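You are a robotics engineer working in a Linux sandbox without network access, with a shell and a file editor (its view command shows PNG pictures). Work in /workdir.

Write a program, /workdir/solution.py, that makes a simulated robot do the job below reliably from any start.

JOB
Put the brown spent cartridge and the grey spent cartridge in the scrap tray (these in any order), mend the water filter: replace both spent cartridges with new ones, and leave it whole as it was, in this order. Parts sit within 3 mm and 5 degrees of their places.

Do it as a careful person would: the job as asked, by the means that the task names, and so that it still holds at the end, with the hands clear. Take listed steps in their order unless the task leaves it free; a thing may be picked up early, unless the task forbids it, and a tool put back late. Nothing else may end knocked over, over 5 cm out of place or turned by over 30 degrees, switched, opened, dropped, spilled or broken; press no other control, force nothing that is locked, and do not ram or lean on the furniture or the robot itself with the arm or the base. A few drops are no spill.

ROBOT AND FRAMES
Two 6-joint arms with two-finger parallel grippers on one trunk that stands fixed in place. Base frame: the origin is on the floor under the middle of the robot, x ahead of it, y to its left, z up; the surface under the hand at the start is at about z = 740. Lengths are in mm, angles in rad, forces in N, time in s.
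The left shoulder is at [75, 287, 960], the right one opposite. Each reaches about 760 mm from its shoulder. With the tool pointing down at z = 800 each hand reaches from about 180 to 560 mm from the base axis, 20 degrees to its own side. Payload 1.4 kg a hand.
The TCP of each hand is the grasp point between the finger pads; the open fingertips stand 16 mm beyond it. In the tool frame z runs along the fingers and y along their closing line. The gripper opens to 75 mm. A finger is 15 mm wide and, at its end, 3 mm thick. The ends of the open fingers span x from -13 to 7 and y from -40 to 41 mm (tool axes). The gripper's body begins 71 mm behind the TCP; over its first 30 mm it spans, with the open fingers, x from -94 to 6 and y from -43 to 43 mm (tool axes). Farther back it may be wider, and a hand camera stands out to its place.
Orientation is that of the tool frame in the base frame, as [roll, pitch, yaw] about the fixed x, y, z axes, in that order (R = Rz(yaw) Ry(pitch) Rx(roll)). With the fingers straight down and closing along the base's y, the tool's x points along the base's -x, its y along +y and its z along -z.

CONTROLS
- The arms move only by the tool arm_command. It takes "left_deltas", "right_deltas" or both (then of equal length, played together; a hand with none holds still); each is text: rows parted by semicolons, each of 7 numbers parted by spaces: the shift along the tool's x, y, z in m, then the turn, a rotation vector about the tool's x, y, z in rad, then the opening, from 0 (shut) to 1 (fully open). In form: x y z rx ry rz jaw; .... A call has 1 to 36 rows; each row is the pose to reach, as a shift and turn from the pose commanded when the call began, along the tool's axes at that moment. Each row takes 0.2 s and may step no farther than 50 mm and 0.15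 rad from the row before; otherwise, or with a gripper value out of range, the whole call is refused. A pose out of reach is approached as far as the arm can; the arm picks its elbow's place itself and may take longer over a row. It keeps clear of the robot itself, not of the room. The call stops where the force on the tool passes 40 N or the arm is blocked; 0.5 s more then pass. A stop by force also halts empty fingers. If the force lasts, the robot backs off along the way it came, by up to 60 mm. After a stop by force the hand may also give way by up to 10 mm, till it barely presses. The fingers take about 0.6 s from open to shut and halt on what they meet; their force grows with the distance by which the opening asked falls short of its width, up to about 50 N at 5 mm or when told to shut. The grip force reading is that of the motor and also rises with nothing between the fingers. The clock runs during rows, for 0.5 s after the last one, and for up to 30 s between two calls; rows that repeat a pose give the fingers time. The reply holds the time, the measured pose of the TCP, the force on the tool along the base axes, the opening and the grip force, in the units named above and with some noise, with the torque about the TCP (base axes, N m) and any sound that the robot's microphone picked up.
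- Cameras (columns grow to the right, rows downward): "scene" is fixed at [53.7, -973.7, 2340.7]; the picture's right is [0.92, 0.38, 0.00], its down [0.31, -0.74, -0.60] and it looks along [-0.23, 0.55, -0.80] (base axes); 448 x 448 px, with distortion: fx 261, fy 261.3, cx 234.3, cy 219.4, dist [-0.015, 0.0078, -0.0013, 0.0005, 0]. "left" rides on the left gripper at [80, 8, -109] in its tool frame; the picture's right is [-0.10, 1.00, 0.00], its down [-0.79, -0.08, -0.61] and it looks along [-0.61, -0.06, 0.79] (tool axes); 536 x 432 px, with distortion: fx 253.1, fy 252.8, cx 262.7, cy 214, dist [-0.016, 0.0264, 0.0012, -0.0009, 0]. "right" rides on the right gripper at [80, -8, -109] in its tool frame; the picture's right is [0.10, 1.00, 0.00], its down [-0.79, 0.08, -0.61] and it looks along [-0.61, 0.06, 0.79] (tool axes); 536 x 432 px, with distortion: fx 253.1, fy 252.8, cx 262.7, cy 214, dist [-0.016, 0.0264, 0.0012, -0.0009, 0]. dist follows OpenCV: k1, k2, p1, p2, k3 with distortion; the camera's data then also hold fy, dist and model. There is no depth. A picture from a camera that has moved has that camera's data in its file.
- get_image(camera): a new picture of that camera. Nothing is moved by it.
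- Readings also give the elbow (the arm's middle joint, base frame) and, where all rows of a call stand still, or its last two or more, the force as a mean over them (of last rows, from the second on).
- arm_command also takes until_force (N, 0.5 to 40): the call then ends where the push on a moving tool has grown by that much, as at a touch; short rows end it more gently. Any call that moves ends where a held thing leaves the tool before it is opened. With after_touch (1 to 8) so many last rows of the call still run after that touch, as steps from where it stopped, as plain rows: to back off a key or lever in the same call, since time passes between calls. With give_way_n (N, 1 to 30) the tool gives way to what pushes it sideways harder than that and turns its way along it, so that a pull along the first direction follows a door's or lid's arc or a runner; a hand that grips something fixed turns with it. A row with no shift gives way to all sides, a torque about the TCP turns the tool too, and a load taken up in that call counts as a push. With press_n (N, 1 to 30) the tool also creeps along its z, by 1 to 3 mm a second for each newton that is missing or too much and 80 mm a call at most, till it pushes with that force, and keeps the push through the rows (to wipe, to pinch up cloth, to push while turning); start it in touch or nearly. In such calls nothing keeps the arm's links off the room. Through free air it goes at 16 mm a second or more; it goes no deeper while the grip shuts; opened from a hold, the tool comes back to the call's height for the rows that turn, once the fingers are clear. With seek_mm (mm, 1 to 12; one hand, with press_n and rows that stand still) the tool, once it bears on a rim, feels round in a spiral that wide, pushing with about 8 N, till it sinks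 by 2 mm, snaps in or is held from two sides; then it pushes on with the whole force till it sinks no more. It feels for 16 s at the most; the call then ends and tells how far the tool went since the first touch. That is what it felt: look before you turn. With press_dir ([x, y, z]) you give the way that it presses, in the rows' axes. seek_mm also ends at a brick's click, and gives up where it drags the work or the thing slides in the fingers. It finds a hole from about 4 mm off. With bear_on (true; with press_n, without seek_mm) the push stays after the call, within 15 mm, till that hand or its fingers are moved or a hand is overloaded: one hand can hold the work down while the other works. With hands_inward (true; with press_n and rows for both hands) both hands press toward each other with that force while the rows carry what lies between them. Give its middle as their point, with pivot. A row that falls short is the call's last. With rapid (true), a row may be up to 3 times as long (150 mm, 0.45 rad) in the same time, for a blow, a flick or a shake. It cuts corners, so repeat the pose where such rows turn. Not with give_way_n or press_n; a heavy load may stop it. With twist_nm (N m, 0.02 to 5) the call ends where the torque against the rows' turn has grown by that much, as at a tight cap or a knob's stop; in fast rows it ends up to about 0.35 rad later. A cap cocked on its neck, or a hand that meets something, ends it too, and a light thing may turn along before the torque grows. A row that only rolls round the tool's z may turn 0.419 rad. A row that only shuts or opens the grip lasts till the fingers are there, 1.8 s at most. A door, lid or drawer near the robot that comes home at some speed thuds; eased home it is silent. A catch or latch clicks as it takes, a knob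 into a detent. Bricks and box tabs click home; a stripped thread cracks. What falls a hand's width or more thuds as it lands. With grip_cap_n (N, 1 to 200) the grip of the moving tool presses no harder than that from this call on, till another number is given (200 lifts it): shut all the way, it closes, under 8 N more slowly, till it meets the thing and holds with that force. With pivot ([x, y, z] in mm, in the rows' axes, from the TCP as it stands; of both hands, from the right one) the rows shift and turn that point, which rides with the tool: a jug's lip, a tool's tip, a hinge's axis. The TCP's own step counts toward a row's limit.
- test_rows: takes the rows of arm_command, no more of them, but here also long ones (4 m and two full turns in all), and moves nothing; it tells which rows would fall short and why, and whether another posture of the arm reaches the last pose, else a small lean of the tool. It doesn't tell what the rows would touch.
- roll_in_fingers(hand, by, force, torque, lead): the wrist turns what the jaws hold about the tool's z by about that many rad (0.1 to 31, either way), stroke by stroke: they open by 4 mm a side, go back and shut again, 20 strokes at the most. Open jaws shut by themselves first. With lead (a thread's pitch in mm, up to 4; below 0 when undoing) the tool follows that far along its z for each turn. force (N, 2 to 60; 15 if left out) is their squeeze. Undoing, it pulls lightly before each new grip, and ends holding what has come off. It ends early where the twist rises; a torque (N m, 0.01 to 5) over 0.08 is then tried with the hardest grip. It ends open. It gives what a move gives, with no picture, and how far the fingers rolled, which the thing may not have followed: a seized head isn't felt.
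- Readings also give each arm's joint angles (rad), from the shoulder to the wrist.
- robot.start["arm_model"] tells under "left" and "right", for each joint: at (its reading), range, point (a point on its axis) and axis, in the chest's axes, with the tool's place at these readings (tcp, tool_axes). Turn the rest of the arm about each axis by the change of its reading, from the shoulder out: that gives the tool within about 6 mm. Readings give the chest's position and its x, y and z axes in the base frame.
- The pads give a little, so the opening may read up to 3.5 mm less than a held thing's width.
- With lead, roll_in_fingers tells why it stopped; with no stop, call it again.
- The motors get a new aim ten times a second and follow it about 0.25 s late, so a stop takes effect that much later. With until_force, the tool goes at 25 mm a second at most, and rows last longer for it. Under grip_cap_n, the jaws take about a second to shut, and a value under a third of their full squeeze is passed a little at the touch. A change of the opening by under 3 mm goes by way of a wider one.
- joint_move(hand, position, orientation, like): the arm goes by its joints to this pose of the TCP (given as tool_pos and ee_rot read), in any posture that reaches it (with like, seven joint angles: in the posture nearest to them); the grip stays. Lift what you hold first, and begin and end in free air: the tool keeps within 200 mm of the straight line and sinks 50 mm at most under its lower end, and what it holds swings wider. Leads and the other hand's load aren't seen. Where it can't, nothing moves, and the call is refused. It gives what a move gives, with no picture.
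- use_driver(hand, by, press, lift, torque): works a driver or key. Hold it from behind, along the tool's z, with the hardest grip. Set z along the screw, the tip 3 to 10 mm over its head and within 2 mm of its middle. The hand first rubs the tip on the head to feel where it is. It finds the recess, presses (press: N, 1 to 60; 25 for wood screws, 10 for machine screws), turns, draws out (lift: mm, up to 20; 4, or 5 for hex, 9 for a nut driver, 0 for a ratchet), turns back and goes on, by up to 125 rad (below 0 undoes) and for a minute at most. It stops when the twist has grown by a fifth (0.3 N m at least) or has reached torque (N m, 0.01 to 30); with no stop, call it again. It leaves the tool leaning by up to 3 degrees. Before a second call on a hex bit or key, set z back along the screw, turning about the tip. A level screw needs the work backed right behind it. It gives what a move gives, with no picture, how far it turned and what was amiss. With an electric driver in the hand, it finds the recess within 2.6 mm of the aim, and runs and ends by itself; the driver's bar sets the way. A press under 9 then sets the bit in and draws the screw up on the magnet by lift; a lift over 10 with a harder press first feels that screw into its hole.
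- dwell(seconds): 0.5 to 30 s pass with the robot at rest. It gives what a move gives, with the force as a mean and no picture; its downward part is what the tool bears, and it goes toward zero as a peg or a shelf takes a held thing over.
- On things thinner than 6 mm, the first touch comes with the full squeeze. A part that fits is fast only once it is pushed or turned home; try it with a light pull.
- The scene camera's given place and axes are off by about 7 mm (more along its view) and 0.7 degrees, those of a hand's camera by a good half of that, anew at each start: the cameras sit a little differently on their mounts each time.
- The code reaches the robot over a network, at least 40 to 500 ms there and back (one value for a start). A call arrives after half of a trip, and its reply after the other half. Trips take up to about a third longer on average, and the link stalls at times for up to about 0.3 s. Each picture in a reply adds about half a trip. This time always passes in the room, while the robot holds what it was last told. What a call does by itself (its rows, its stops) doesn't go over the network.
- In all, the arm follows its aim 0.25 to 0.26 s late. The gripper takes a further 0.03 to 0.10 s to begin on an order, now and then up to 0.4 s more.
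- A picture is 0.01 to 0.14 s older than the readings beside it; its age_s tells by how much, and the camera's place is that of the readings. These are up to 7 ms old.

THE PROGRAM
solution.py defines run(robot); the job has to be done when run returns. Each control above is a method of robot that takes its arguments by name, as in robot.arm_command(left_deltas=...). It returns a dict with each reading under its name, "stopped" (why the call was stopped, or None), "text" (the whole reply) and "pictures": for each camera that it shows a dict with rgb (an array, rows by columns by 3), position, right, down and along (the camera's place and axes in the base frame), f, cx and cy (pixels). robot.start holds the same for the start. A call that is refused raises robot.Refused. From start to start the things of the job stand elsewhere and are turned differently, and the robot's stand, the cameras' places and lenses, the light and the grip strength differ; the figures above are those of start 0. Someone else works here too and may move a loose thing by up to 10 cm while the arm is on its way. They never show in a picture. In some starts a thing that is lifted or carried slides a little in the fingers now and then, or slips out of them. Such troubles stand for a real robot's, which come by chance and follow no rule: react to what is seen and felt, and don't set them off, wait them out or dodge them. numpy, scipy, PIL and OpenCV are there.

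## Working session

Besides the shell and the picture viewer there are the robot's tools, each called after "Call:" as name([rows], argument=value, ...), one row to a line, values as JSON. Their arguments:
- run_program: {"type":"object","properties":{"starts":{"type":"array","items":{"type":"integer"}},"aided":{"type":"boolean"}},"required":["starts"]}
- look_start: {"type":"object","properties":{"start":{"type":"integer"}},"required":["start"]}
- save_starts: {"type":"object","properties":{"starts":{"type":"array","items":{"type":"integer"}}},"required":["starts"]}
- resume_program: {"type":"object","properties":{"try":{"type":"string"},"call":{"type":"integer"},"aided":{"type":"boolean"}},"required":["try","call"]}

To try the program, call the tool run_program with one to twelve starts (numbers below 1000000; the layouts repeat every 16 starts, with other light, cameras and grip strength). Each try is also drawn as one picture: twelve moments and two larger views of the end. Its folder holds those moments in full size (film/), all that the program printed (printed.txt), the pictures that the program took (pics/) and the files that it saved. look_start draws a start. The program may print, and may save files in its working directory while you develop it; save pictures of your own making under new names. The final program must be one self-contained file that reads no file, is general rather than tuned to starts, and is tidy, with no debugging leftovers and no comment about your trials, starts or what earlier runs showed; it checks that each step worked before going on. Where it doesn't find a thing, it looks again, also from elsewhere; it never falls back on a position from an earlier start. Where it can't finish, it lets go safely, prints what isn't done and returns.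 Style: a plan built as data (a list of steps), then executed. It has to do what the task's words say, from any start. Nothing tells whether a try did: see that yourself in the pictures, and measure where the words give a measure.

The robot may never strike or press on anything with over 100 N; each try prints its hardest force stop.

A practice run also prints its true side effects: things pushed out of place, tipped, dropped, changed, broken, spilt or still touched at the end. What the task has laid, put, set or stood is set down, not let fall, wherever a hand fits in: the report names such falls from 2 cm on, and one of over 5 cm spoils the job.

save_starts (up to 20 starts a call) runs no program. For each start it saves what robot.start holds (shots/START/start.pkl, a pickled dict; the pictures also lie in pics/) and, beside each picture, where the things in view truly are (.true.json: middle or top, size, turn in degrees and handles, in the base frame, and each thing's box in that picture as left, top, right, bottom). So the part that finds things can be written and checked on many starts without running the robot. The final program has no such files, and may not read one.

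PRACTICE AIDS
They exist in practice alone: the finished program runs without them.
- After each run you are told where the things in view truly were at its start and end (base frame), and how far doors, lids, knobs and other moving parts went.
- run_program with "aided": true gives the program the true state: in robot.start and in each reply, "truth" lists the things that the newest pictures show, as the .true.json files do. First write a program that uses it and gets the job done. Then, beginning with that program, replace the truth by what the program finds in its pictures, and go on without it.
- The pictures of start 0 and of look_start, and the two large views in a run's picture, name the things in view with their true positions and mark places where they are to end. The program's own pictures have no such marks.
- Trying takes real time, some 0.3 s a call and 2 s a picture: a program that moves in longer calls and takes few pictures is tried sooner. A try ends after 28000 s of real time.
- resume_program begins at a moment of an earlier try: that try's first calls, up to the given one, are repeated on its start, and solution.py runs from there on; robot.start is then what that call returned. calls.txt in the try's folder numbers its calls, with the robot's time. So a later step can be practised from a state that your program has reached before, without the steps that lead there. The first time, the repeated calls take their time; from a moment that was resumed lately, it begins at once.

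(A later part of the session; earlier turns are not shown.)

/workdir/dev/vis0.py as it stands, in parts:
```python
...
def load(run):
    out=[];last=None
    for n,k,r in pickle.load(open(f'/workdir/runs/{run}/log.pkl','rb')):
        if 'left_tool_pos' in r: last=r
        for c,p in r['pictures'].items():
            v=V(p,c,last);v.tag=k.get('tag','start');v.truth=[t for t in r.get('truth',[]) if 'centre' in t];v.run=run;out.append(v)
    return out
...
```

```bash
cd /workdir; cat src/p2_shapes.py
```

```text
# ---------------------------------------------------------------- shapes of the parts
# Each part's frame lies under its middle, z up. The jug's x points to its handle, the
# lid's x away from its arrow. A cartridge's rib and the sockets' notches point along -y.

TABLE = 740.0
RIM_HEIGHT = 142.0
LID_SEAT = shift(z=135.0)
SOCKETS = (shift(-32.5, 0.0, 45.0), shift(57.5, 0.0, 45.0))
TRAY_FLOOR = 4.0
SHEET_LEAN = 0.47


def slab(half_x, half_y, radius, z, x=0.0):
    """Corner points of a level rounded rectangle."""
    angle = (np.linspace(0, np.pi / 2, 7) + np.arange(4)[:, None] * np.pi / 2).ravel()
    sign = np.repeat([[1, 1], [-1, 1], [-1, -1], [1, -1]], 7, axis=0)
    return np.c_[x + sign[:, 0] * (half_x - radius) + radius * np.cos(angle),
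                 sign[:, 1] * (half_y - radius) + radius * np.sin(angle), np.full(28, z)]


def disc(radius, z):
    angle = np.linspace(0, 2 * np.pi, 40, endpoint=False)
    return np.c_[radius * np.cos(angle), radius * np.sin(angle), np.full(40, z)]


def on_sheet(points):
    """Points (across, up) of the leaning instruction sheet, in the frame of its foot."""
    across, up = np.asarray(points, float).T
    return np.c_[across, up * np.sin(SHEET_LEAN), up * np.cos(SHEET_LEAN)]


def box(x, y, z, frame=np.eye(4)):
    """A box from its three ranges, as (pose of its middle, half sizes)."""
    low, high = np.array([x, y, z], float).T
    return frame @ shift(*(low + high) / 2), (high - low) / 2


def blueness(rgb):
    return np.log((rgb[..., 2] + 12) / (rgb[..., 0] + 12))


def redness(rgb):
    return np.log((rgb[..., 0] + 12) / (rgb[..., 1] + 12))


def brightness(rgb):
    return np.log(rgb.mean(-1) + 10)


# How strongly the colours inside and outside of an outline speak for it; 1 is just enough.
CONTRASTS = {
    "blue": lambda inside, outside: (blueness(inside) - blueness(outside)) / 0.2,
    "pale": lambda inside, outside: (blueness(outside) - blueness(inside)) / 0.2,
    "red": lambda inside, outside: (redness(inside) - redness(outside)) / 0.25,
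    "light": lambda inside, outside: (brightness(inside) - brightness(outside)) / 0.05,
    "dark": lambda inside, outside: (brightness(outside) - brightness(inside)) / 0.05,
    "black": lambda inside, outside: (brightness(outside) - brightness(inside)) / 0.3,
    "any": lambda inside, outside: norm(inside - outside, axis=-1) / 25,
}


@dataclass
class Piece:
    """A convex piece of a part, the kind of edge it shows and the pieces that blot it out."""
    corners: np.ndarray
    edge: str = None
    blotted_by: tuple = ()


@dataclass
class Shape:
    pieces: dict
    colour: str
    stencil: np.ndarray     # rows of x, y, z, weight: where the colour is to be, and not to be
    boxes: list             # the part as an obstacle
    centre: float           # height of the middle of what the cameras see of it
    balls: np.ndarray = None    # the part as a load: rows of x, y, z, radius


def stencil(outlines, z, border, step=2.5):
    """Positive weights inside the level outlines and negative ones on a border round them."""
    low, high = np.vstack(outlines).min(0) - border, np.vstack(outlines).max(0) + border
    points = lattice(np.arange(low[0], high[0], step), np.arange(low[1], high[1], step))
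    depth = np.max([depth_inside(outline[:, :2], points) for outline in outlines], axis=0)
    weight = np.where(depth > 0, 1.0, -0.5 * (depth > -border))
    return np.c_[points, np.full(len(points), z), weight][weight != 0]


def depth_inside(polygon, points):
    """How far points lie inside the convex hull of a polygon; negative outside."""
    hull = cv2.convexHull(polygon.astype(np.float32))[:, 0].astype(float)
    along = np.roll(hull, -1, axis=0) - hull
    outward = unit(np.c_[along[:, 1], -along[:, 0]])
    return ((hull * outward).sum(1) - points @ outward.T).min(1)


def cartridge_shape(colour, top_edge, body_edge):
    layers = {
        "body": [disc(20.5, 0), disc(25, 12), disc(25, 56.5)],
        "rib": [lattice([-4.5, 4.5], [-30, -24], [32, 56.5])],
        "cap": [disc(29, 56.5), disc(29, 60.7), disc(14, 64.5)],
        "pointer": [lattice([-4, 4], [-27], [57, 62.5]), lattice([0], [-34.6], [57, 62.5])],
        "tab": [slab(16, 5.6, 2, 63), slab(16, 5.6, 2, 84.8), slab(14.8, 4.4, 1, 86)],
    }
    pieces = {name: Piece(np.vstack(rings), body_edge if name == "body" else top_edge,
                          tuple(other for other in layers if other != name))
              for name, rings in layers.items()}
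    return Shape(pieces, colour, stencil([disc(30, 0)], 59, 12),
                 [box((-26, 26), (-29, 26), (0, 64)), box((-16, 16), (-6, 6), (64, 86))], 60,
                 np.array([[0, 0, 24, 28.0], [0, 0, 56, 32.0]]))


def lid_shape():
    plate = [slab(114 - cut, 59 - cut, 15 - cut, z)
             for cut, z in ((1.7, 6.7), (0, 8.4), (0, 11.3), (1.7, 13))]
    knob = [slab(24.5, 8.3, 3, 13, 5), slab(24.5, 8.3, 3, 35.5, 5), slab(23, 6.8, 1.5, 37, 5)]
    arrow = [[-108.5, 0, 13.3], [-86, 13.3, 13.3], [-86, -13.3, 13.3]]
    pieces = {"plate": Piece(np.vstack(plate), "blue", ("knob",)),
              "knob": Piece(np.vstack(knob), "any"),
              "arrow": Piece(np.array(arrow), "pale", ("knob",))}
    return Shape(pieces, "blue", stencil([plate[1]], 13, 15),
                 [box((-114, 114), (-59, 59), (0, 13)), box((-20, 30), (-9, 9), (13, 37))], 13,
                 lattice(np.linspace(-103, 103, 9), np.linspace(-48, 48, 5), [8], [14]))


def jug_shape():
    outer, inner = slab(97.5, 55, 11, RIM_HEIGHT, 12.5), slab(94.5, 52, 8, RIM_HEIGHT, 12.5)
    points = lattice(np.arange(-100, 125, 1.5), np.arange(-70, 70, 1.5))
    gap = np.abs(depth_inside(outer[:, :2], points) - 1.5)
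    weight = (gap < 2) - 0.4 * ((gap > 7) & (gap < 12))
    boxes = [box((-113, 113), (-58, 58), (0, 100)), box((113, 163), (-10, 10), (20, 135)),
             box((-113, 113), (52, 58), (100, 142)), box((-113, 113), (-58, -52), (100, 142)),
             box((-113, -82), (-58, 58), (100, 142)), box((107, 113), (-58, 58), (100, 142))]
    return Shape({"outer": Piece(outer, "light"), "inner": Piece(inner, "dark")}, "line",
                 np.c_[points, np.full(len(points), RIM_HEIGHT), weight][weight != 0],
                 boxes, RIM_HEIGHT)


def tray_shape():
    top = slab(75, 95, 16, 30)
    boxes = [box((-75, 75), (-95, 95), (0, 3)),
             box((-75, 75), (89, 95), (0, 30)), box((-75, 75), (-95, -89), (0, 30)),
             box((69, 75), (-95, 95), (0, 30)), box((-75, -69), (-95, 95), (0, 30))]
    corners = np.vstack([top, slab(75, 95, 16, 26), slab(70, 90, 13, 0)])
    return Shape({"tray": Piece(corners, "red")}, "red", stencil([top], 28, 15), boxes, 25)


def sheet_shape():
    drawings = [np.array(corners, float) for corners in (
        [[5, 28], [158, 28], [158, 107], [5, 107]],
        [[-157, 130], [-52, 107], [-63, 62], [-172, 88]],
        [[91, 238], [168, 221], [161, 187], [82, 205]])]
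    points = lattice(np.arange(-200, 200, 2.5), [16, 40, 72, 96, 120, 160, 212])
    blue = np.max([depth_inside(drawing, points) for drawing in drawings], axis=0) > 0
    boxes = [box((-215, 215), (-5, 10), (0, 302), turn(X, -SHEET_LEAN)),
             box((-215, 215), (60, 200), (0, 100)), box((-900, 900), (290, 400), (0, 900))]
    return Shape({number: Piece(on_sheet(drawing), "blue") for number, drawing in
                  enumerate(drawings)},
                 "blue", np.c_[on_sheet(points), np.where(blue, 1.0, -0.4)], boxes, 90)


NEW_CARTRIDGE = cartridge_shape("blue", "blue", None)
SPENT_CARTRIDGE = cartridge_shape("dull", "any", "any")
LID, JUG, TRAY, SHEET = lid_shape(), jug_shape(), tray_shape(), sheet_shape()
JUG_HANDLE = lattice([113, 163], [-9, 9], [20, 135])
TRUNK = [box((-120, 150), (-430, 430), (790, 900)), box((-90, 90), (-90, 90), (0, 790)),
         box((-70, 70), (-60, 60), (900, 1700))]
# The outline of a finger in its hand camera, from the outer root over the tip to the inner
# root (tool frame, y from the pad), and the hull that holds the whole finger with a margin.
FINGER_OUTLINE = np.array([[7.5, 21.5, -50], [7.4, 13.3, -30], [5.4, 6.8, -8], [7.3, 3.5, 4],
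                           [6.1, 2.1, 16], [5.3, 0, 16], [-6.5, 0, 16], [-19.8, 0, 0],
                           [-32.3, 0, -20], [-40, 0, -31]])
FINGER_HULL = np.vstack([FINGER_OUTLINE, [[8, 26, -75], [8, 0, -75], [-70, 0, -70]]])
```

```bash
cd /workdir; cat src/p3_vision.py
```

```text
# ---------------------------------------------------------------- pictures

CELL = 5.0
MAP_X, MAP_Y = np.arange(100.0, 1050.0, CELL), np.arange(-750.0, 750.0, CELL)
MAP_POINTS = lattice(MAP_X, MAP_Y, [0.0])


def sample(image, pixels):
    """The image's values at pixels (rows, columns, 2); zero outside of it."""
    pixels = pixels.astype(np.float32)
    return cv2.remap(image, pixels[..., 0], pixels[..., 1], cv2.INTER_LINEAR)


def paint(image, polygon, value, margin=0):
    """Fill the convex hull of a polygon, and a margin round it."""
    hull = cv2.convexHull(np.round(polygon * 8).astype(np.int32))
    cv2.fillConvexPoly(image, hull, value, shift=3)
    if margin:
        cv2.polylines(image, [hull], True, value, 2 * margin, shift=3)


def camera_pose(picture):
    pose = shift(*picture["position"])
    axes = np.c_[picture["right"], picture["down"], picture["along"]]
    pose[:3, :3] = Rotation.from_matrix(axes).as_matrix()
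    return pose


class View:
    """A hand camera's picture, with the readings of its arm."""

    def __init__(self, arm, picture):
        self.arm, self.lens = arm, picture
        self.rgb = picture["rgb"].astype(np.float32)
        self.read_tool = camera_pose(picture) @ inv(arm.given_mount)
        self.read_joints, self.opening = arm.read_joints, arm.opening

    def camera(self, change=0.0):
        """Where the camera truly was, as far as the arm's errors are known."""
        errors = self.arm.errors + change
        return self.arm.true_tool(self.read_tool, self.read_joints, errors) @ self.arm.mount(errors)

    def project(self, points):
        """Pixels of points given in the camera's frame."""
        lens = self.lens
        k1, k2, p1, p2, k3 = lens.get("dist", np.zeros(5))
        x, y = np.moveaxis(points[..., :2] / np.maximum(points[..., 2:], 10), -1, 0)
        r = np.minimum(x * x + y * y, 2.5)
        radial = 1 + r * (k1 + r * (k2 + r * k3))
        u = x * radial + 2 * p1 * x * y + p2 * (r + 2 * x * x)
        v = y * radial + p1 * (r + 2 * y * y) + 2 * p2 * x * y
        return np.stack([lens["f"] * u + lens["cx"],
                         lens.get("fy", lens["f"]) * v + lens["cy"]], -1)

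    def frame_mask(self):
        mask = np.zeros(self.rgb.shape[:2], np.float32)
        mask[4:-4, 4:-4] = 1
        return mask

    def open_mask(self):
        """1 where the gripper is not in the way."""
        mask, tool = self.frame_mask(), inv(self.arm.mount(self.arm.errors))
        finger = FINGER_HULL + [0, self.opening / 2, 0]
        for hull in (finger, finger * [1, -1, 1], lattice([8], [-100, 100], [-65, -110])):
            paint(mask, self.project(apply(tool, hull)), 0, margin=3)
        return mask

    def evidence(self, colour):
        """For each pixel, from -1 to 1, how much it looks like a shape's colour."""
        smooth = cv2.GaussianBlur(self.rgb, (0, 0), 0.7)
        table = self.arm.table_colour
        if colour == "blue":
            value = (blueness(smooth) - blueness(table) - 0.62) / 0.25
        elif colour == "red":
            value = (redness(smooth) - redness(table) - 0.55) / 0.15
        elif colour == "line":
            ridge = cv2.morphologyEx(brightness(smooth), cv2.MORPH_TOPHAT, np.ones((11, 11)))
            value = cv2.dilate(ridge, np.ones((3, 3))) / 0.09 - 1
        else:
            off_tint = np.hypot((blueness(smooth) - blueness(table)) / 0.11,
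                                (redness(smooth) - redness(table)) / 0.07)
            if colour == "table":
                lit = (brightness(smooth) - brightness(table) + 0.8) / 0.1
                value = np.where(smooth.min(-1) > 205, 1, np.minimum(3 * (1 - off_tint), lit))
            else:
                vivid = np.maximum(self.evidence("blue"), self.evidence("red"))
                value = np.minimum(3 * (off_tint - 1), -vivid)
        return np.clip(value, -1, 1).astype(np.float32)


def outline(shape, pose, spacing=0.012):
    """Points on a shape's outline at this pose before the camera: points, tangents, piece names."""
    flat, found = {}, []
    for name, piece in shape.pieces.items():
        seen = apply(pose, piece.corners)
        depth = np.maximum(seen[:, 2], 10)
        flat[name] = seen[:, :2] / depth[:, None], depth
    for name, piece in shape.pieces.items():
        if piece.edge is None:
            continue
        image, depth = flat[name]
        start = cv2.convexHull((100 * image).astype(np.float32), returnPoints=False)[:, 0]
        end = np.roll(start, -1)
        run = np.r_[0, np.cumsum(norm(image[end] - image[start], axis=1))]
        place = np.interp(np.arange(spacing / 2, run[-1], min(spacing, run[-1] / 40)), run,
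                          np.arange(len(run)))
        start, end, part = start[place.astype(int)], end[place.astype(int)], place % 1
        spots = image[start] + (image[end] - image[start]) * part[:, None]
        keep = np.abs(spots).max(1) < 1.2
        for other in piece.blotted_by:
            if name != "cap" or shape.pieces[other].edge or inv(pose)[2, 3] < shape.centre:
                keep &= depth_inside(flat[other][0], spots) < -0.004
        part = part * depth[start] / (part * depth[start] + (1 - part) * depth[end])
        along = piece.corners[end] - piece.corners[start]
        points = piece.corners[start] + along * part[:, None]
        found.append((points[keep], unit(along)[keep], np.full(keep.sum(), piece.edge, object)))
    return tuple(np.concatenate(column) for column in zip(*found))


def finger_outline(opening):
    """Points, tangents and edge kinds of both fingers in the tool frame."""
    along = np.diff(FINGER_OUTLINE, axis=0)
    part = np.linspace(0.05, 0.95, 9)[:, None, None]
    points = (FINGER_OUTLINE[:-1] + part * along).reshape(-1, 3) + [0, opening / 2, 0]
    tangents = np.tile(unit(along), (9, 1))
    return (np.vstack([points, points * [1, -1, 1]]), np.vstack([-tangents, tangents * [1, -1, 1]]),
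            np.full(2 * len(points), "black", object))


def find_edges(view, pixels, normals, kinds, reach):
    """The nearest fitting edge across each outline point: its pixel, and whether there is one."""
    steps = np.arange(-reach - 2.5, reach + 2.6, 0.5)
    profile = sample(view.rgb, pixels[:, None] + normals[:, None] * steps[:, None])
    slope = norm(ndimage.gaussian_filter1d(profile, 1.4, axis=1, order=1), axis=2)
    before, here, after = slope[:, 3:-5], slope[:, 4:-4], slope[:, 5:-3]
    profile = ndimage.gaussian_filter1d(profile, 1.0, axis=1)
    contrast = np.zeros_like(here)
    for kind in set(kinds):
        rows = kinds == kind
        contrast[rows] = CONTRASTS[kind](profile[rows, :-8], profile[rows, 8:])
    merit = ((here >= before) & (here > after) & (contrast > 1)) * contrast * np.sqrt(here)
    best = np.arange(len(pixels)), (merit * np.exp(-0.5 * (steps[4:-4] / reach) ** 2)).argmax(1)
    curve = np.minimum(before[best] - 2 * here[best] + after[best], -1e-6)
    offset = steps[best[1] + 4] + np.clip(0.25 * (before[best] - after[best]) / curve, -0.5, 0.5)
    return pixels + normals * offset[:, None], merit[best] > 0


@dataclass
class Fit:
    pose: np.ndarray            # of the shape, in the camera's frame
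    information: np.ndarray     # what the edges tell about that pose
    share: float = 0.0          # of the visible outline, how much lies on an edge
    matched: list = field(default_factory=list)     # the kinds of the edges that fit

    @property
    def good(self):
        return self.share > 0.55 and len(self.matched) >= 30


def fit_outline(view, trace, mask, expected, spread, reaches):
    """Move an outline onto the picture's edges, starting at the expected pose.

    trace(pose) gives the visible outline; spread is the covariance of the expected pose.
    """
    fit, trust = Fit(expected, np.zeros((6, 6))), inv(spread)
    for reach in reaches:
        points, tangents, kinds = trace(fit.pose)
        if len(points) < 10:
            return Fit(expected, np.zeros((6, 6)))
        pixels = view.project(apply(fit.pose, points))
        along = unit(view.project(apply(fit.pose, points + 0.05 * tangents)) - pixels)
        normals = np.c_[along[:, 1], -along[:, 0]]
        edges, found = find_edges(view, pixels, normals, kinds, reach)
        visible = sample(mask, pixels[None])[0] > 0.99
        found &= visible & (sample(mask, edges[None])[0] > 0.99)

        def misses(step):
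            return ((view.project(apply(fit.pose @ twist(step), points)) - edges) * normals).sum(1)

        for _ in range(3):
            miss, slope = misses(np.zeros(6)), jacobian(misses, 6)
            weight = found / (1 + (4 * miss / reach) ** 2) / (reach / 2) ** 2
            fit.information = slope.T @ (slope * weight[:, None])
            pull = slope.T @ (weight * miss) + trust @ untwist(inv(expected) @ fit.pose)
            fit.pose = fit.pose @ twist(-np.linalg.solve(fit.information + trust, pull))
        close = found & (np.abs(misses(np.zeros(6))) < 1.0)
        fit.share, fit.matched = close.sum() / max(visible.sum(), 1), list(kinds[close])
    return fit


def match_stencil(pattern, maps, yaws):
    """For each cell of the table, the best agreement (up to 1) of a stencil and its yaw.

    maps holds a map of evidence for each height of the stencil.
    """
    half = int(norm(pattern[:, :2], axis=1).max() / CELL) + 2
    scores = np.zeros((len(yaws), len(MAP_X), len(MAP_Y)), np.float32)
    for score, yaw in zip(scores, yaws):
        for height, evidence in maps.items():
            layer = pattern[pattern[:, 2] == height]
            cells = np.round(apply(turn(Z, yaw), layer[:, :3]) / CELL).astype(int) + half
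            kernel = np.zeros((2 * half + 1, 2 * half + 1), np.float32)
            np.add.at(kernel, (cells[:, 0], cells[:, 1]), layer[:, 3])
            score += cv2.filter2D(evidence, -1, kernel, borderType=cv2.BORDER_CONSTANT)
    return scores.max(0) / np.abs(pattern[:, 3]).sum(), np.asarray(yaws)[scores.argmax(0)]


def match_silhouettes(view, evidence, shape, poses, play):
    """Score a cartridge's silhouette at poses before the camera, each shifted by up to play mm.

    Returns the scores and the shifted poses.
    """
    middle = apply(poses, np.array([[0, 0, shape.centre]])).mean(0)[0]
    ahead, distance, half = unit(middle), norm(middle), 80
    across = unit(np.cross([0, 1, 0], ahead))
    axes = np.array([across, np.cross(ahead, across), ahead])
    steps = np.arange(-half - play, half + play + 1.0)
    rays = lattice(steps, steps, [distance])[:, [1, 0, 2]] @ axes
    window = sample(evidence, view.project(rays).reshape(len(steps), len(steps), 2))
    scores, shifted = [], []
    for pose in poses:
        eye = inv(pose)[:3, 3]
        lower = ["body", "rib"] if eye[1] < -25 else ["rib", "body"]
        upper = ["cap", "pointer", "tab"]
        image = np.zeros((4 * half + 2, 4 * half + 2), np.float32)
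        for name in lower + upper if eye[2] > shape.centre else upper + lower:
            seen = apply(pose, shape.pieces[name].corners) @ axes.T
            paint(image, 2 * (seen[:, :2] / seen[:, 2:] * distance + half) + 0.5,
                  float(shape.pieces[name].edge is not None))
        image = cv2.resize(image, None, fx=0.5, fy=0.5, interpolation=cv2.INTER_AREA)
        _, score, _, (column, row) = cv2.minMaxLoc(cv2.matchTemplate(window, image, cv2.TM_CCORR))
        scores.append(score)
        shifted.append(shift(*np.array([column - play, row - play, 0]) @ axes) @ pose)
    return np.array(scores), np.array(shifted)
```

```bash
cd /workdir; cat dev/base0.py; cat dev/e5.py; cat dev/mont.py
```

```text
import pickle, time
import numpy as np, cv2
from scipy.spatial.transform import Rotation as Rot
np.set_printoptions(precision=2,suppress=True,linewidth=160)
SIDE={'left':1.0,'right':-1.0}
def rx(a): c,s=np.cos(a),np.sin(a); return np.array([[1,0,0],[0,c,-s],[0,s,c]])
def ry(a): c,s=np.cos(a),np.sin(a); return np.array([[c,0,s],[0,1,0],[-s,0,c]])
def rz(a): c,s=np.cos(a),np.sin(a); return np.array([[c,-s,0],[s,c,0],[0,0,1]])
def pose(R=np.eye(3),p=(0,0,0)):
    T=np.eye(4);T[:3,:3]=R;T[:3,3]=p;return T
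inv=np.linalg.inv
DOWN=np.diag([-1.,1,-1])
LEVEL=np.array([[0,0,1.],[0,1,0],[-1,0,0]])
LO=np.array([-2.58,-1.536,0.035,-1.536,-1.536,-2.059]);HI=np.array([2.58,2.059,3.054,1.536,1.536,2.059])
def ik(h,T):
    R=T[:3,:3];W=T[:3,3]-R@[44,0,166.3]-[60,300*SIDE[h],960]
    a=np.arctan2(W[1],W[0]);M=rz(-a)@R@LEVEL.T
    phi=np.arctan2(-M[2,0],M[0,0]);sw=np.arcsin(np.clip(M[1,0],-1,1));roll=np.arctan2(-M[1,2],M[1,1])
    r=np.hypot(W[0],W[1])-20-74*np.cos(phi);z=W[2]+74*np.sin(phi)
    L1,L2=264.,np.hypot(245,60);d=np.hypot(r,z)
    if d>L1+L2: return None
    q2=np.arctan2(r,z)-np.arccos((L1*L1+d*d-L2*L2)/(2*L1*d))
    th=-np.arctan2(z-L1*np.cos(q2),r-L1*np.sin(q2))+np.arctan2(60,245)
    return np.array([a,q2,th-q2+np.pi/2,phi-th,sw,roll])
def fk(h,q):
    a,q2,q3,q4,sw,roll=q;th=q2+q3-np.pi/2;phi=th+q4
    r=20+264*np.sin(q2)+245*np.cos(th)+60*np.sin(th)+74*np.cos(phi)
    z=264*np.cos(q2)-245*np.sin(th)+60*np.cos(th)-74*np.sin(phi)
    R=rz(a)@ry(phi)@rz(sw)@rx(roll)@LEVEL
    return pose(R,np.array([60+r*np.cos(a),300*SIDE[h]+r*np.sin(a),960+z])+R@[44,0,166.3])
def ok(h,T):
    q=ik(h,T);return q is not None and np.all(q>LO) and np.all(q<HI)
def aim(p,head,tilt): return pose(rz(np.radians(head))@ry(-np.radians(tilt))@DOWN,p)
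def tr(r,n=''): print('   ',[(t['name'],t['centre'],t['yaw'],t['tilt']) for t in r.get('truth',[]) if 'centre' in t and n in t['name']])
class Rig:
    def __init__(s,robot):
        s.r=robot;s.last=robot.start;s.log=[('start',{},robot.start)]
        s.cmd={h:s.meas(h) for h in SIDE};s.jaw={h:min(1,s.last[h+'_gripper_width']/75) for h in SIDE}
    def meas(s,h): return pose(Rot.from_euler('xyz',s.last[h+'_ee_rot']).as_matrix(),s.last[h+'_tool_pos'])
    def call(s,n,tag='',**k):
        t=time.time();r=getattr(s.r,n)(**k);s.log.append((n,dict(k,tag=tag),r))
        if 'left_tool_pos' in r: s.last=r
        return r
    def show(s,h,tag=''):
        r=s.last;e=s.meas(h);c=s.cmd[h]
        print(len(s.log)-1,tag,h,'t',r['t'],'p',e[:3,3],'err',e[:3,3]-c[:3,3],np.degrees(Rot.from_matrix(e[:3,:3]@c[:3,:3].T).as_rotvec()),'F',r[h+'_contact_force'],'w',r[h+'_gripper_width'],r[h+'_grasp_force'],r['stopped'],{k:v for k,v in r.items() if k not in s.r.start and 'allow' not in k})
    def move(s,h,T,jaw=None,step=30,turn=0.12,hold=0,**k):
        if jaw is not None: s.jaw[h]=jaw
        D=inv(s.cmd[h])@T;rv=Rot.from_matrix(D[:3,:3]).as_rotvec()
        n=min(36-hold,max(1,int(np.ceil(max(np.linalg.norm(D[:3,3])/step,np.linalg.norm(rv)/turn)))))
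        rows=[' '.join('%.5f'%v for v in [*(D[:3,3]*min(i,n)/n/1000),*(rv*min(i,n)/n),s.jaw[h]]) for i in range(1,n+1+hold)]
        r=s.call('arm_command',**{h+'_deltas':';'.join(rows)},**k);s.cmd[h]=T.copy();s.show(h,'move')
        if r['stopped'] or any('reach' in k for k in r): s.cmd[h]=s.meas(h)
        return r
    def go(s,h,T,jaw=None):
        if jaw is not None: s.jaw[h]=jaw
        if not ok(h,T): print('NOT OK',T[:3,3],ik(h,T));return
        q0=ik(h,s.cmd[h]);q1=ik(h,T)
        n=int(max(np.abs(q1-q0).sum()/0.14,np.linalg.norm(T[:3,3]-s.cmd[h][:3,3])/25))+1;n=min(n,36)
        Ds=[inv(s.cmd[h])@fk(h,q0+(q1-q0)*i/n) for i in range(1,n+1)]
        rows=[' '.join('%.5f'%v for v in [*(D[:3,3]/1000),*Rot.from_matrix(D[:3,:3]).as_rotvec(),s.jaw[h]]) for D in Ds]
        r=s.call('arm_command',**{h+'_deltas':';'.join(rows)});s.cmd[h]=T.copy();s.show(h,'go')
        if r['stopped'] or any('reach' in k for k in r): s.cmd[h]=s.meas(h)
        return r
    def jm(s,h,T):
        r=s.call('joint_move',hand=h,position=list(map(float,T[:3,3])),orientation=list(map(float,Rot.from_matrix(T[:3,:3]).as_euler('xyz'))));s.cmd[h]=T.copy();s.show(h,'jm');return r
    def pic(s,c,tag=''): return s.call('get_image',tag=tag,camera=c)
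    def save(s): pickle.dump(s.log,open('log.pkl','wb'))
def run(robot):
    g=Rig(robot)
    try: main(g)
    finally: g.save()
def park(h): return fk(h,[0.8*SIDE[h],-0.3,1.7,1.3,0,0])
def cam_of(h,T):
    s=SIDE[h];r=np.array([-0.098*s,0.995,0]);a=np.array([-0.609,-0.06*s,0.791]);return T@pose(np.c_[r,np.cross(a,r),a],[80,8*s,-109])
def views(h,c,n,rng,dist,zmin):
    out=[]
    for _ in range(60000):
        q=rng.uniform([-1.3,-0.4,0.35,0.3,-0.7,-1.8],[1.3,1.6,2.2,1.48,0.7,1.8]);T=fk(h,q);C=cam_of(h,T)
        p=(inv(C)@[*c,1])[:3];d=np.linalg.norm(p)
        if not(dist[0]<d<dist[1] and p[2]>0 and abs(p[0]/p[2])<0.5 and -0.6<p[1]/p[2]<-0.25): continue
        if T[2,3]<zmin or C[2,3]<max(zmin,940)+40 or (T@[-94,0,-71,1])[2]<max(zmin,930)+30 or T[2,3]>1060: continue
        out.append(q)
        if len(out)==n: break
    return [fk(h,q) for q in sorted(out,key=lambda q:q[5])]
def main(g):
    Rig.show=lambda *a:None
    rng=np.random.default_rng(int(g.last['left_tool_pos'][0]*10))
    th=[t for t in g.r.start['truth'] if 'centre' in t];lid=[t for t in th if 'lid' in t['name']][0]
    for h in SIDE: g.go(h,park(h))
    for h in SIDE:
        for i,T in enumerate(views(h,lid['centre'],14,rng,(150,330),945)):
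            g.go(h,T,jaw=[1,0,1,0.6,0.25][i%5]);g.call('dwell',seconds=1);g.pic(h,'lid')
        g.go(h,park(h),jaw=1)
    h='right';x,y=lid['centre'][:2];yaw=lid['yaw']
    if yaw<-90: yaw+=180
    g.go(h,aim([x,y,950],yaw,5));g.move(h,aim([x,y,902],yaw,5),step=5);g.move(h,g.cmd[h],jaw=0);g.pic(h,'held')
    g.move(h,aim([x,y,950],yaw,5),step=5);g.pic(h,'held');g.go(h,aim([400,-450,980],yaw-30,0));g.call('dwell',seconds=1);g.pic(h,'held')
    h='left'
    for i,T in enumerate(views(h,lid['centre'],8,rng,(120,260),915)):
        g.go(h,T);g.call('dwell',seconds=1);g.pic(h,'open')
import sys,cv2,numpy as np
# usage: mont.py out cols scale files...
out,cols,sc=sys.argv[1],int(sys.argv[2]),float(sys.argv[3])
a=[cv2.imread(f) for f in sys.argv[4:]]
h,w=a[0].shape[:2]
a=[cv2.resize(i,(int(w*abs(sc)),int(h*abs(sc))),interpolation=cv2.INTER_CUBIC if abs(sc)>1 else cv2.INTER_AREA) for i in a]
if sc<0: a=[np.ascontiguousarray(i[::-1,::-1]) for i in a]
for i,f in zip(a,sys.argv[4:]): cv2.putText(i,f.split('/')[-1][:-4],(3,13),0,0.45,(0,255,255),1)
while len(a)%cols: a.append(a[0]*0)
cv2.imwrite(out,np.vstack([np.hstack(a[i:i+cols]) for i in range(0,len(a),cols)]))
```

```bash
cd /workdir; cat dev/vis0.py; cat dev/cal0.py; cat dev/fin0.py
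```

```text
import sys;sys.path.insert(0,'/workdir/dev')
from base0 import *
from scipy import ndimage as ndi
from scipy.optimize import least_squares
def rq(r,h):
    q=np.delete(np.array(r[h+'_joint angles']),2);s=SIDE[h]
    return np.array([-s*q[0],q[1],q[2],q[3],s*(q[4]-np.pi/2),-s*q[5]])
def ap(T,P): return P@T[:3,:3].T+T[:3,3]
def ex(v): return pose(Rot.from_rotvec(v[3:]).as_matrix(),v[:3])
def lg(T): return np.r_[T[:3,3],Rot.from_matrix(T[:3,:3]).as_rotvec()]
class V:
    def __init__(s,p,h=None,last=None):
        s.rgb=p['rgb'].astype(np.float32);s.K=np.array([p['f'],p['fy'],p['cx'],p['cy'],*p['dist'][:4]])
        s.C=pose(Rot.from_matrix(np.c_[p['right'],p['down'],p['along']]).as_matrix(),p['position']);s.h=h
        if h in SIDE:
            s.T=pose(Rot.from_euler('xyz',last[h+'_ee_rot']).as_matrix(),last[h+'_tool_pos']);s.q=rq(last,h);s.w=last[h+'_gripper_width'];s.last=last
            m=np.ones(s.rgb.shape[:2],np.uint8);M=inv(s.C)@s.T
            for sg in(1,-1):
                P=np.array([[x,sg*(s.w/2+y),z] for x,y,z in [(10,-7,22),(10,10,22),(-15,-7,22),(12,32,-70),(12,-7,-70),(-80,-9,-70),(12,32,-90)]])
                cv2.fillConvexPoly(m,cv2.convexHull(s.pr(ap(M,P)).astype(np.int32)),0)
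            m[295:]=0;s.free=m
    def pr(s,P,K=None):
        f,fy,cx,cy,k1,k2,p1,p2=s.K if K is None else K
        z=np.maximum(P[...,2],1);x=np.clip(P[...,0]/z,-2,2);y=np.clip(P[...,1]/z,-2,2);r=x*x+y*y;k=1+k1*r+k2*r*r
        return np.stack([f*(x*k+2*p1*x*y+p2*(r+2*x*x))+cx,fy*(y*k+p1*(r+2*y*y)+2*p2*x*y)+cy],-1)
def samp(im,uv): return cv2.remap(im,uv[...,0].astype(np.float32),uv[...,1].astype(np.float32),cv2.INTER_LINEAR,borderMode=cv2.BORDER_REPLICATE)
def load(run):
    out=[];last=None
    for n,k,r in pickle.load(open(f'/workdir/runs/{run}/log.pkl','rb')):
        if 'left_tool_pos' in r: last=r
        for c,p in r['pictures'].items():
            v=V(p,c,last);v.tag=k.get('tag','start');v.truth=[t for t in r.get('truth',[]) if 'centre' in t];v.run=run;out.append(v)
    return out
def rrect(a,b,r,z,x0=0,n=6):
    t=np.linspace(0,np.pi/2,n);o=[]
    for k,(sx,sy) in enumerate([(1,1),(-1,1),(-1,-1),(1,-1)]):
        o.append(np.c_[x0+sx*(a-r)+r*np.cos(t+k*np.pi/2),sy*(b-r)+r*np.sin(t+k*np.pi/2),np.full(n,z)])
    return np.vstack(o)
def ring(r,z,n=48): t=np.arange(n)*2*np.pi/n;return np.c_[r*np.cos(t),r*np.sin(t),np.full(n,z)]
def outline(pieces,M,gap=3,hide=None):
    """pieces: list of vertex arrays; returns piece, i0, i1, t. hide[k]= pieces that hide piece k"""
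    hulls=[];out=[]
    for P in pieces:
        c=ap(M,P);u=(253*c[:,:2]/np.maximum(c[:,2:],15)).astype(np.float32);i=cv2.convexHull(u,returnPoints=False)[:,0];hulls.append((i,u[i],np.maximum(c[i,2],15)))
    off=np.cumsum([0]+[len(p) for p in pieces])
    for k,(i,u,z) in enumerate(hulls):
        d=np.linalg.norm(np.roll(u,-1,0)-u,axis=1);cum=np.r_[0,np.cumsum(d)];s=np.arange(0.5,cum[-1],gap);e=np.searchsorted(cum,s,'right')-1;t=(s-cum[e])/d[e];e1=(e+1)%len(i)
        uv=u[e]+(u[e1]-u[e])*t[:,None];t=t*z[e]/(t*z[e]+(1-t)*z[e1]);keep=np.abs(uv).max(1)<290
        for j in (hide[k] if hide else range(len(pieces))):
            if j!=k:
                w=hulls[j][1];ed=np.roll(w,-1,0)-w;n=np.c_[ed[:,1],-ed[:,0]];n/=np.linalg.norm(n,axis=1)[:,None]+1e-9
                keep&=(uv@n.T-(w*n).sum(1)).max(1)>1.5
        out.append(np.c_[np.full(len(t),k),off[k]+i[e],off[k]+i[e1],t][keep])
    return np.vstack(out)
def pts(pieces,o):
    A=np.vstack(pieces);a=A[o[:,1].astype(int)];b=A[o[:,2].astype(int)];d=b-a
    return a+d*o[:,3:],d/np.linalg.norm(d,axis=1)[:,None]
def blue(c): return np.log((c[...,2]+12)/(c[...,0]+12))
def edges(v,M,P,D,L,feat,thr):
    uv=v.pr(ap(M,P));t=v.pr(ap(M,P+0.05*D))-uv;n=np.c_[t[:,1],-t[:,0]];n/=np.linalg.norm(n,axis=1)[:,None]+1e-12
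    s=np.arange(-L-4,L+4.1,0.5);pr=samp(v.rgb,uv[:,None]+n[:,None]*s[:,None])
    g=ndi.gaussian_filter1d(pr,1.4,axis=1,order=1);sm=ndi.gaussian_filter1d(pr,1.0,axis=1)
    a,b=sm[:,:-8],sm[:,8:];c=feat(a,b);dv=(b-a);dv/=np.linalg.norm(dv,axis=2,keepdims=True)+1e-6
    m=np.linalg.norm(g,axis=2);pk=(m[:,4:-4]>=m[:,3:-5])&(m[:,4:-4]>m[:,5:-3])
    sc=pk*c*np.exp(-0.5*(s[4:-4]/L)**2)*np.sqrt(m[:,4:-4]);j=sc.argmax(1);r=np.arange(len(j))
    m0,m1,m2=m[r,j+3],m[r,j+4],m[r,j+5];d=s[j+4]+0.25*(m0-m2)/np.minimum(m0-2*m1+m2,-1e-6)
    hit=uv+n*d[:,None];H,W=v.free.shape
    good=(c[r,j]>thr)&pk[r,j]&(hit[:,0]>3)&(hit[:,0]<W-4)&(hit[:,1]>3)&(hit[:,1]<H-4)
    for p in (hit,uv): good&=v.free[np.clip(p[:,1],0,H-1).astype(int),np.clip(p[:,0],0,W-1).astype(int)]>0
    return hit,n,good
def fit(v,M,meas,Ls,sig=(30,30,30,.1,.1,.1)):
    M0=M.copy();sig=np.array(sig)
    for L in Ls:
        o,P,hit,n=meas(v,M,L)
        if len(P)<10: return None,None
        for it in range(3):
            f=lambda M:((v.pr(ap(M,P))-hit)*n).sum(1)
            r=f(M);J=np.stack([(f(M@ex(e*1e-4))-r)/1e-4 for e in np.eye(6)],1);w=1/(1+(r/max(0.5,L/4))**2)/max(1,L/2)**2
            M=M@ex(-np.linalg.solve(J.T@(J*w[:,None])+np.diag(sig**-2.),J.T@(w*r)+lg(inv(M0)@M)/sig**2))
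    return M,f(M)
def draw(v,M,P,hit=None,k=2):
    im=cv2.resize(v.rgb.astype(np.uint8)[...,::-1],None,fx=k,fy=k,interpolation=cv2.INTER_CUBIC)
    for p in v.pr(ap(M,P)): cv2.circle(im,tuple(((p+.5)*k*4-2).astype(int)),3,(0,0,255),-1,shift=2)
    if hit is not None:
        for p in hit: cv2.circle(im,tuple(((p+.5)*k*4-2).astype(int)),3,(0,255,0),-1,shift=2)
    return im
def mont(a,cols,f='/workdir/dev/m.png'):
    a=list(a)
    while len(a)%cols: a.append(a[0]*0)
    cv2.imwrite(f,np.vstack([np.hstack(a[i:i+cols]) for i in range(0,len(a),cols)]))
def bundle(vs,model,par,free,meas,L=2,intr=None,sig=None):
    """joint fit of shape parameters (and lens) with a free pose per view"""
    keys=sorted({(v.run,v.h) for v in vs});ni=len(intr or []);N=len(free)+ni*len(keys);A=np.eye(N)*1e-2;b=np.zeros(N);rs=[]
    for v in vs:
        o,P,hit,n=meas(v,v.M,L);f=lambda M,P,K=None:((v.pr(ap(M,P),K)-hit)*n).sum(1);r=f(v.M,P);rs.append(r)
        Jp=np.stack([(f(v.M@ex(e*1e-4),P)-r)/1e-4 for e in np.eye(6)],1);Js=np.zeros((len(r),N))
        for i,k in enumerate(free): Js[:,i]=(f(v.M,pts(model({**par,k:par[k]+1e-2}),o)[0])-r)/1e-2
        for i,dk in enumerate(intr or []): Js[:,len(free)+ni*keys.index((v.run,v.h))+i]=(f(v.M,P,v.K+np.array(dk)*1e-2)-r)/1e-2
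        w=1/(1+(r/0.4)**2);Hp=Jp.T@(Jp*w[:,None])+np.diag([1e-3]*3+[1e2]*3);X=Js.T@(Jp*w[:,None]);S=X@inv(Hp)
        A+=Js.T@(Js*w[:,None])-S@X.T;b+=Js.T@(w*r)-S@(Jp.T@(w*r))
    d=-np.linalg.solve(A,b)
    for i,k in enumerate(free): par[k]+=d[i]
    for v in vs:
        for i,dk in enumerate(intr or []): v.K=v.K+np.array(dk)*d[len(free)+ni*keys.index((v.run,v.h))+i]
        M=fit(v,v.M,meas,[3,2])[0]
        if M is not None: v.M=M
    print('med res %.3f'%np.median(np.abs(np.concatenate(rs))),{k:round(float(par[k]),2) for k in free})
def grav(h,q):
    c=lambda q:(fk(h,q)@[-44,0,-120,1])[2]
    return np.array([-(c(q+1e-4*e)-c(q))/1e-4 for e in np.eye(6)])/1000
def calcam(v,run=None):
    x=pickle.load(open('/workdir/dev/cal.pkl','rb'))[run or v.run];h,q,T=v.h,v.q,v.T;p=x[3:19] if h=='left' else x[19:]
    dq=p[:6]/1000+grav(h,q)*np.r_[0,p[12:16],0]/1000
    return fk(h,q+dq)@inv(fk(h,q))@T@ex(np.r_[p[6:9],0,0,0])@inv(T)@v.C@ex(np.r_[0,0,0,p[9:12]/1000]),ex([x[0],x[1],0,0,0,x[2]/1000])
from vis0 import *
D=pickle.load(open('lidposes.pkl','rb'))
np.set_printoptions(precision=1,linewidth=200)
def grav(h,q):
    # gravity moment arms of the wrist point about joints 2,3,4,5 (m)
    T=fk(h,q);c=lambda q:(fk(h,q)@[-44,0,-120,1])[2]
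    return np.array([-(c(q+1e-4*e)-c(q))/1e-4 for e in np.eye(6)])/1000
CAL={}
for run in sorted({d[0] for d in D}):
    ds=[d for d in D if d[0]==run]
    def res(x,raw=False):
        out=[]
        for _,h,q,T,C,M,O,last in ds:
            p=x[3:19] if h=='left' else x[19:]
            dq=p[:6]/1000+grav(h,q)*np.r_[0,p[12:16],0]/1000
            Ct=fk(h,q+dq)@inv(fk(h,q))@T@ex(np.r_[p[6:9],0,0,0])@inv(T)@C@ex(np.r_[0,0,0,p[9:12]/1000])
            L=pose(p=[0,0,146]);e=lg(inv(O@ex([x[0],x[1],0,0,0,x[2]/1000])@L)@Ct@M@L);out.append(np.r_[e[:3],e[3:]*1000])
        out=np.array(out)
        if raw: return out
        pr=np.array([60]*6+[4]*3+[6]*3+[60]*4)
        return np.r_[(out/[.5,.5,.5,4,4,2]).ravel(),x/np.r_[.3,.3,5,pr,pr]]
    x=least_squares(res,np.zeros(35),loss='soft_l1').x
    CAL[run]=x;print('  before',np.sqrt((res(x*0,1)**2).mean(0)),'after',1.48*np.median(abs(res(x,1)),0),abs(res(x,1)).max(0))
pickle.dump(CAL,open('cal.pkl','wb'))
from vis0 import *
from scipy.sparse import lil_matrix
# profile: from the outer edge's root, over the tip, to the inner edge's root
F=np.array([[6,20,-56],[6,12,-30],[5,6,-8],[3,4,4],[1,2.5,16],[1,0,16],[-8,0,16],[-15,0,0],[-28,0,-20],[-50,0,-38]],float)
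lum=lambda c:np.log(c.mean(-1)+10)
SEG=[(0,12),(1,14),(2,8),(3,8),(4,2),(5,3),(6,10),(7,12),(8,10)]
I=np.array([i for i,n in SEG for k in range(n)]);TT=np.array([(k+.5)/n for i,n in SEG for k in range(n)])[:,None]
def fp(F,w):
    P=F[I]*(1-TT)+F[I+1]*TT+[0,w/2,0];D=F[I+1]-F[I];D=D/np.linalg.norm(D,axis=1)[:,None]
    return np.vstack([P,P*[1,-1,1]]),np.vstack([-D,D*[1,-1,1]])
cams={}
for s in range(16):
    d=pickle.load(open(f'../shots/{s}/start.pkl','rb'))
    for h in SIDE: cams[s,h]=[V(d['pictures'][h],h,d)]
for s in (0,1,2,4,10,13):
    for v in load(f'008_start{s}'):
        if v.tag=='lid': cams[s,v.h].append(v)
X={};M0={}
for k,vs in cams.items():
    v=vs[0];M0[k]=inv(v.C)@v.T;best=(-1e9,)
    for v in vs: v.free[:]=1
    g=np.stack(np.meshgrid(*[np.arange(-10,10.1,1)]*3),-1).reshape(-1,3);sc=0
    for v in vs[:4]:
        P,D=fp(F,v.w);uv=v.pr(ap(M0[k],P));t=v.pr(ap(M0[k],P+.05*D))-uv;n=np.c_[t[:,1],-t[:,0]];n/=np.linalg.norm(n,axis=1)[:,None]
        uv=v.pr(ap(M0[k],P[None]-g[:,None]));L=lum(v.rgb);sc=sc+np.clip(samp(L,uv+2*n)-samp(L,uv-2*n),-.5,.5).sum(1)
    X[k]=np.r_[g[sc.argmax()],0,0,0]
MM=lambda k,x:ex(np.r_[0,0,0,-x[3:]/1000])@M0[k]@pose(p=-x[:3])
free=[(i,j) for i in range(10) for j in range(2) if not(i>=5 and j==1)]
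F0=F.copy()
for L in (6,5,4,3,3,2,2):
    N=len(free);A=np.eye(N)*0.05;b=0.05*np.array([(F-F0)[ij] for ij in free]);keep={};rs=[]
    for k,vs in cams.items():
        ms=[(v,)+edges(v,MM(k,X[k]),*fp(F,v.w),L,lambda a,b:lum(b)-lum(a),0.3) for v in vs]
        f=lambda F,x:np.concatenate([((v.pr(ap(MM(k,x),fp(F,v.w)[0]))-hit)*n).sum(1)[g] for v,hit,n,g in ms])
        r=f(F,X[k]);rs.append(r);Jp=np.stack([(f(F,X[k]+e*1e-3)-r)/1e-3 for e in np.eye(6)],1);Js=[]
        for ij in free: G=F.copy();G[ij]+=1e-3;Js.append((f(G,X[k])-r)/1e-3)
        Js=np.array(Js).T;w=1/(1+(r/max(.5,L/4))**2)/np.sqrt(len(vs));pi=1/np.array([4,4,4,6,6,6.])**2
        Hp=Jp.T@(Jp*w[:,None])+np.diag(pi);gp=Jp.T@(w*r)+pi*X[k];Xc=Js.T@(Jp*w[:,None]);S=Xc@inv(Hp)
        A+=Js.T@(Js*w[:,None])-S@Xc.T;b+=Js.T@(w*r)-S@gp;keep[k]=(Hp,gp,Xc)
    d=-np.linalg.solve(A,b)
    for ij,e in zip(free,d): F[ij]+=e
    for k,(Hp,gp,Xc) in keep.items(): X[k]=X[k]-np.linalg.solve(Hp,gp+Xc.T@d)
    print(np.median(abs(np.concatenate(rs))))
print(F.round(1).tolist());a=np.array(list(X.values()));print(a.mean(0),a.std(0),abs(a).max(0))
CAL=pickle.load(open('cal.pkl','rb'))
for s in (0,1,2,4,10,13):
    for h,o in (('left',3),('right',19)): print(s,h,X[s,h],CAL[f'008_start{s}'][o+6:o+12])
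mont([draw(cams[k][j],MM(k,X[k]),fp(F,cams[k][j].w)[0],None,2)[320:680,150:950] for k,j in [((0,'left'),1),((2,'right'),5),((5,'left'),0),((7,'right'),0)]],2)
```

```bash
cd /workdir; ls shots/0 shots/0/pics; python3 -c "
import json
print(open('shots/0/pics/000_scene.true.json').read()[:3000])
"; cat dev/lay.py
```

```text
shots/0:
pics
start.pkl

shots/0/pics:
000_left.json
000_left.png
000_left.true.json
000_right.json
000_right.png
000_right.true.json
000_scene.json
000_scene.png
000_scene.true.json
{"time_s": 0.0, "things": [{"name": "scrap tray", "top": [308.0, 294.0, 744.0], "size": [144.0, 184.0], "yaw": -45.0}, {"name": "filter jug", "centre": [438.0, -61.0, 811.0], "size": [276.0, 116.0, 142.0], "yaw": -69.0, "tilt": 0, "foot_top_z": [740.0, 882.0], "box": [331, 264, 363, 302]}, {"name": "new cartridge", "centre": [732.0, -81.0, 783.0], "size": [58.0, 64.0, 86.0], "yaw": -53.0, "tilt": 0, "foot_top_z": [740.0, 826.0], "box": [388, 296, 402, 307]}, {"name": "new cartridge", "centre": [617.0, 26.0, 783.0], "size": [58.0, 64.0, 86.0], "yaw": -83.0, "tilt": 0, "foot_top_z": [740.0, 826.0], "box": [371, 274, 383, 285]}, {"name": "jug lid", "centre": [430.0, -38.0, 894.0], "size": [228.0, 118.0, 37.0], "yaw": -69.0, "tilt": 0, "foot_top_z": [875.0, 912.0], "box": [343, 258, 365, 289]}, {"name": "scrap tray", "centre": [308.0, 294.0, 755.0], "size": [150.0, 190.0, 30.0], "yaw": -45.0, "tilt": 0, "foot_top_z": [740.0, 770.0], "box": [318, 224, 349, 243]}]}
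import json,pickle,numpy as np,cv2
ims={'left':[],'right':[],'scene':[]}
for s in range(16):
    d=pickle.load(open(f'shots/{s}/start.pkl','rb'))
    th={}
    for c in ims:
        ims[c].append(d['pictures'][c]['rgb'])
        for t in json.load(open(f'shots/{s}/pics/000_{c}.true.json'))['things']:
            if 'centre' in t: th[(t['name'],tuple(t['centre']))]=t
    print(s,d['left_tool_pos'],d['right_tool_pos'],d['chest position'],d['pictures']['scene']['position'],d['pictures']['scene']['f'],d['pictures']['left']['f'],[d['pictures'][c]['rgb'].shape for c in ims])
    for k in sorted(th): t=th[k];print('    ',t['name'],t['centre'],t['size'],t['yaw'],t['foot_top_z'])
for c in ims:
    a=[cv2.resize(i,(ims[c][0].shape[1],ims[c][0].shape[0])) for i in ims[c]]
    m=np.vstack([np.hstack(a[i*4:i*4+4]) for i in range(4)])
    cv2.imwrite(f'dev/m_{c}.png',m[...,::-1])
```

```bash
cd /workdir; cat > /tmp/l.py <<'E'
import json,pickle,numpy as np
for s in range(16):
    d=pickle.load(open(f'shots/{s}/start.pkl','rb'))
    th={}
    for c in ('left','right','scene'):
        for t in json.load(open(f'shots/{s}/pics/000_{c}.true.json'))['things']:
            if 'centre' in t: th[(t['name'],tuple(t['centre']))]=t
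    print(s,[int(v) for v in d['left_tool_pos']+d['right_tool_pos']],' | '.join('%s %d %d %d'%(t['name'].split()[-1][:4],*t['centre'][:2],t['yaw']) for k,t in sorted(th.items()) if 'filter jug' not in k))
print({k:(v if k not in('pictures','text','arm_model') else '..') for k,v in d.items()})
print({k:(v if k!='rgb' else v.shape) for k,v in d['pictures']['left'].items()})
E
python3 /tmp/l.py
```

```text
0 [253, 102, 1026, 297, -150, 1026] lid 430 -38 -69 | cart 617 26 -83 | cart 732 -81 -53 | tray 308 294 -45
1 [300, 147, 1025, 260, -462, 1022] lid 432 59 -131 | cart 446 -238 112 | cart 482 -89 -77
2 [282, 177, 1025, 397, -301, 884] lid 409 37 -37 | cart 476 187 168 | cart 633 -109 23 | tray 308 293 -45
3 [251, 108, 1025, 259, -462, 1023] lid 454 -42 -40 | cart 539 74 -100 | cart 698 -92 38 | tray 449 223 -45 | cart 427 -24 -40 | cart 496 -82 -40
4 [302, 144, 1026, 260, -460, 1023] lid 411 -72 -24 | leaf 701 168 -41 | cart 487 143 -40 | cart 644 -58 55 | tray 308 293 -45 | cart 380 -61 -24 | cart 462 -98 -24
5 [259, 81, 1025, 258, -463, 1023] lid 437 -39 -49 | cart 512 116 103 | cart 673 -160 -29 | tray 378 223 -45 | cart 414 -17 -49 | cart 473 -84 -49
6 [306, 301, 1022, 231, -492, 1023] lid 515 -178 -40 | cart 473 53 51 | cart 579 -35 130 | tray 378 223 -45 | cart 489 -160 -40
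7 [264, 71, 1024, 249, -473, 1024] lid 460 -102 -66 | cart 492 92 -19 | cart 681 -83 156 | tray 308 294 -45 | cart 444 -74 -66 | cart 481 -157 -66
8 [254, 99, 1025, 297, -153, 1026] lid 433 -82 -38 | cart 546 48 69 | cart 678 44 130 | tray 308 294 -45
9 [305, 299, 1024, 281, -177, 1025] lid 467 -146 -59 | cart 527 53 146 | cart 600 -67 137 | tray 378 223 -45 | cart 448 -120 -59
10 [260, 462, 1023, 256, -96, 1025] lid 459 58 -144 | cart 360 -339 -77 | cart 598 -13 108 | cart 411 26 -144 | cart 483 79 -144
11 [283, 175, 1026, 399, -299, 883] lid 390 27 -52 | cart 583 86 -109 | cart 649 -81 -72 | tray 308 364 -45 | cart 423 -20 -52
12 [302, 300, 1025, 222, -499, 1026] lid 443 -213 -89 | cart 542 -34 -89 | cart 627 77 176 | tray 575 240 -90 | cart 440 -181 -89 | cart 441 -271 -89
13 [291, 160, 1026, 251, -107, 1026] lid 389 -23 -19 | leaf 657 269 -43 | cart 464 173 33 | cart 714 -30 -120 | tray 308 293 -45
14 [258, 88, 1026, 251, -471, 1023] lid 432 -67 -61 | cart 253 59 163 | cart 698 -163 -2 | tray 308 293 -45 | cart 414 -40 -61 | cart 458 -118 -61
15 [257, 92, 1026, 255, -467, 1023] lid 423 -76 -52 | cart 280 74 -110 | cart 620 -61 42 | tray 308 293 -45 | cart 401 -52 -52 | cart 456 -124 -52
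{'stopped': None, 'text': '..', 't': 0.0, 'left_tool_pos': [257.8, 92.2, 1026.0], 'left_ee_rot': [3.14, 0.003, 3.138], 'left_contact_force': [-0.5, 0.0, 0.2], 'left_wrist_torque': [0.0, 0.0, 0.01], 'left_gripper_width': 75.2, 'left_grasp_force': 0.0, 'left_joint angles': [0.712, 0.194, 0.0, 1.429, 1.517, 1.574, 0.709], 'left_elbow': [114.3, 253.7, 1217.3], 'right_tool_pos': [255.2, -467.5, 1023.9], 'right_ee_rot': [-3.128, 0.002, 3.14], 'right_contact_force': [0.3, 0.4, 0.6], 'right_wrist_torque': [-0.02, 0.02, 0.02], 'right_gripper_width': 75.1, 'right_grasp_force': 0.0, 'right_joint angles': [-0.604, 0.079, 0.0, 1.569, 1.485, 1.581, -0.602], 'right_elbow': [95.1, -323.3, 1222.3], 'chest position': [0.1, -0.0, 959.9], 'chest axes': [[1.0, 0.0, 0.0], [0.0, 1.0, 0.0], [0.0, 0.0, 1.0]], 'pictures': '..', 'arm_model': '..'}
{'position': array([ 177.4,  101.7, 1135. ]), 'right': array([0.1025, 0.9947, 0.0027]), 'down': array([ 0.7842, -0.0824,  0.6149]), 'along': array([ 0.612 , -0.0609, -0.7886]), 'f': 253.1, 'cx': 262.7, 'cy': 214.0, 'fy': 252.8, 'dist': array([-0.016 ,  0.0264,  0.0012, -0.0009,  0.    ]), 'model': 'radial', 'age_s': 0.035, 'rgb': (432, 536, 3)}
```

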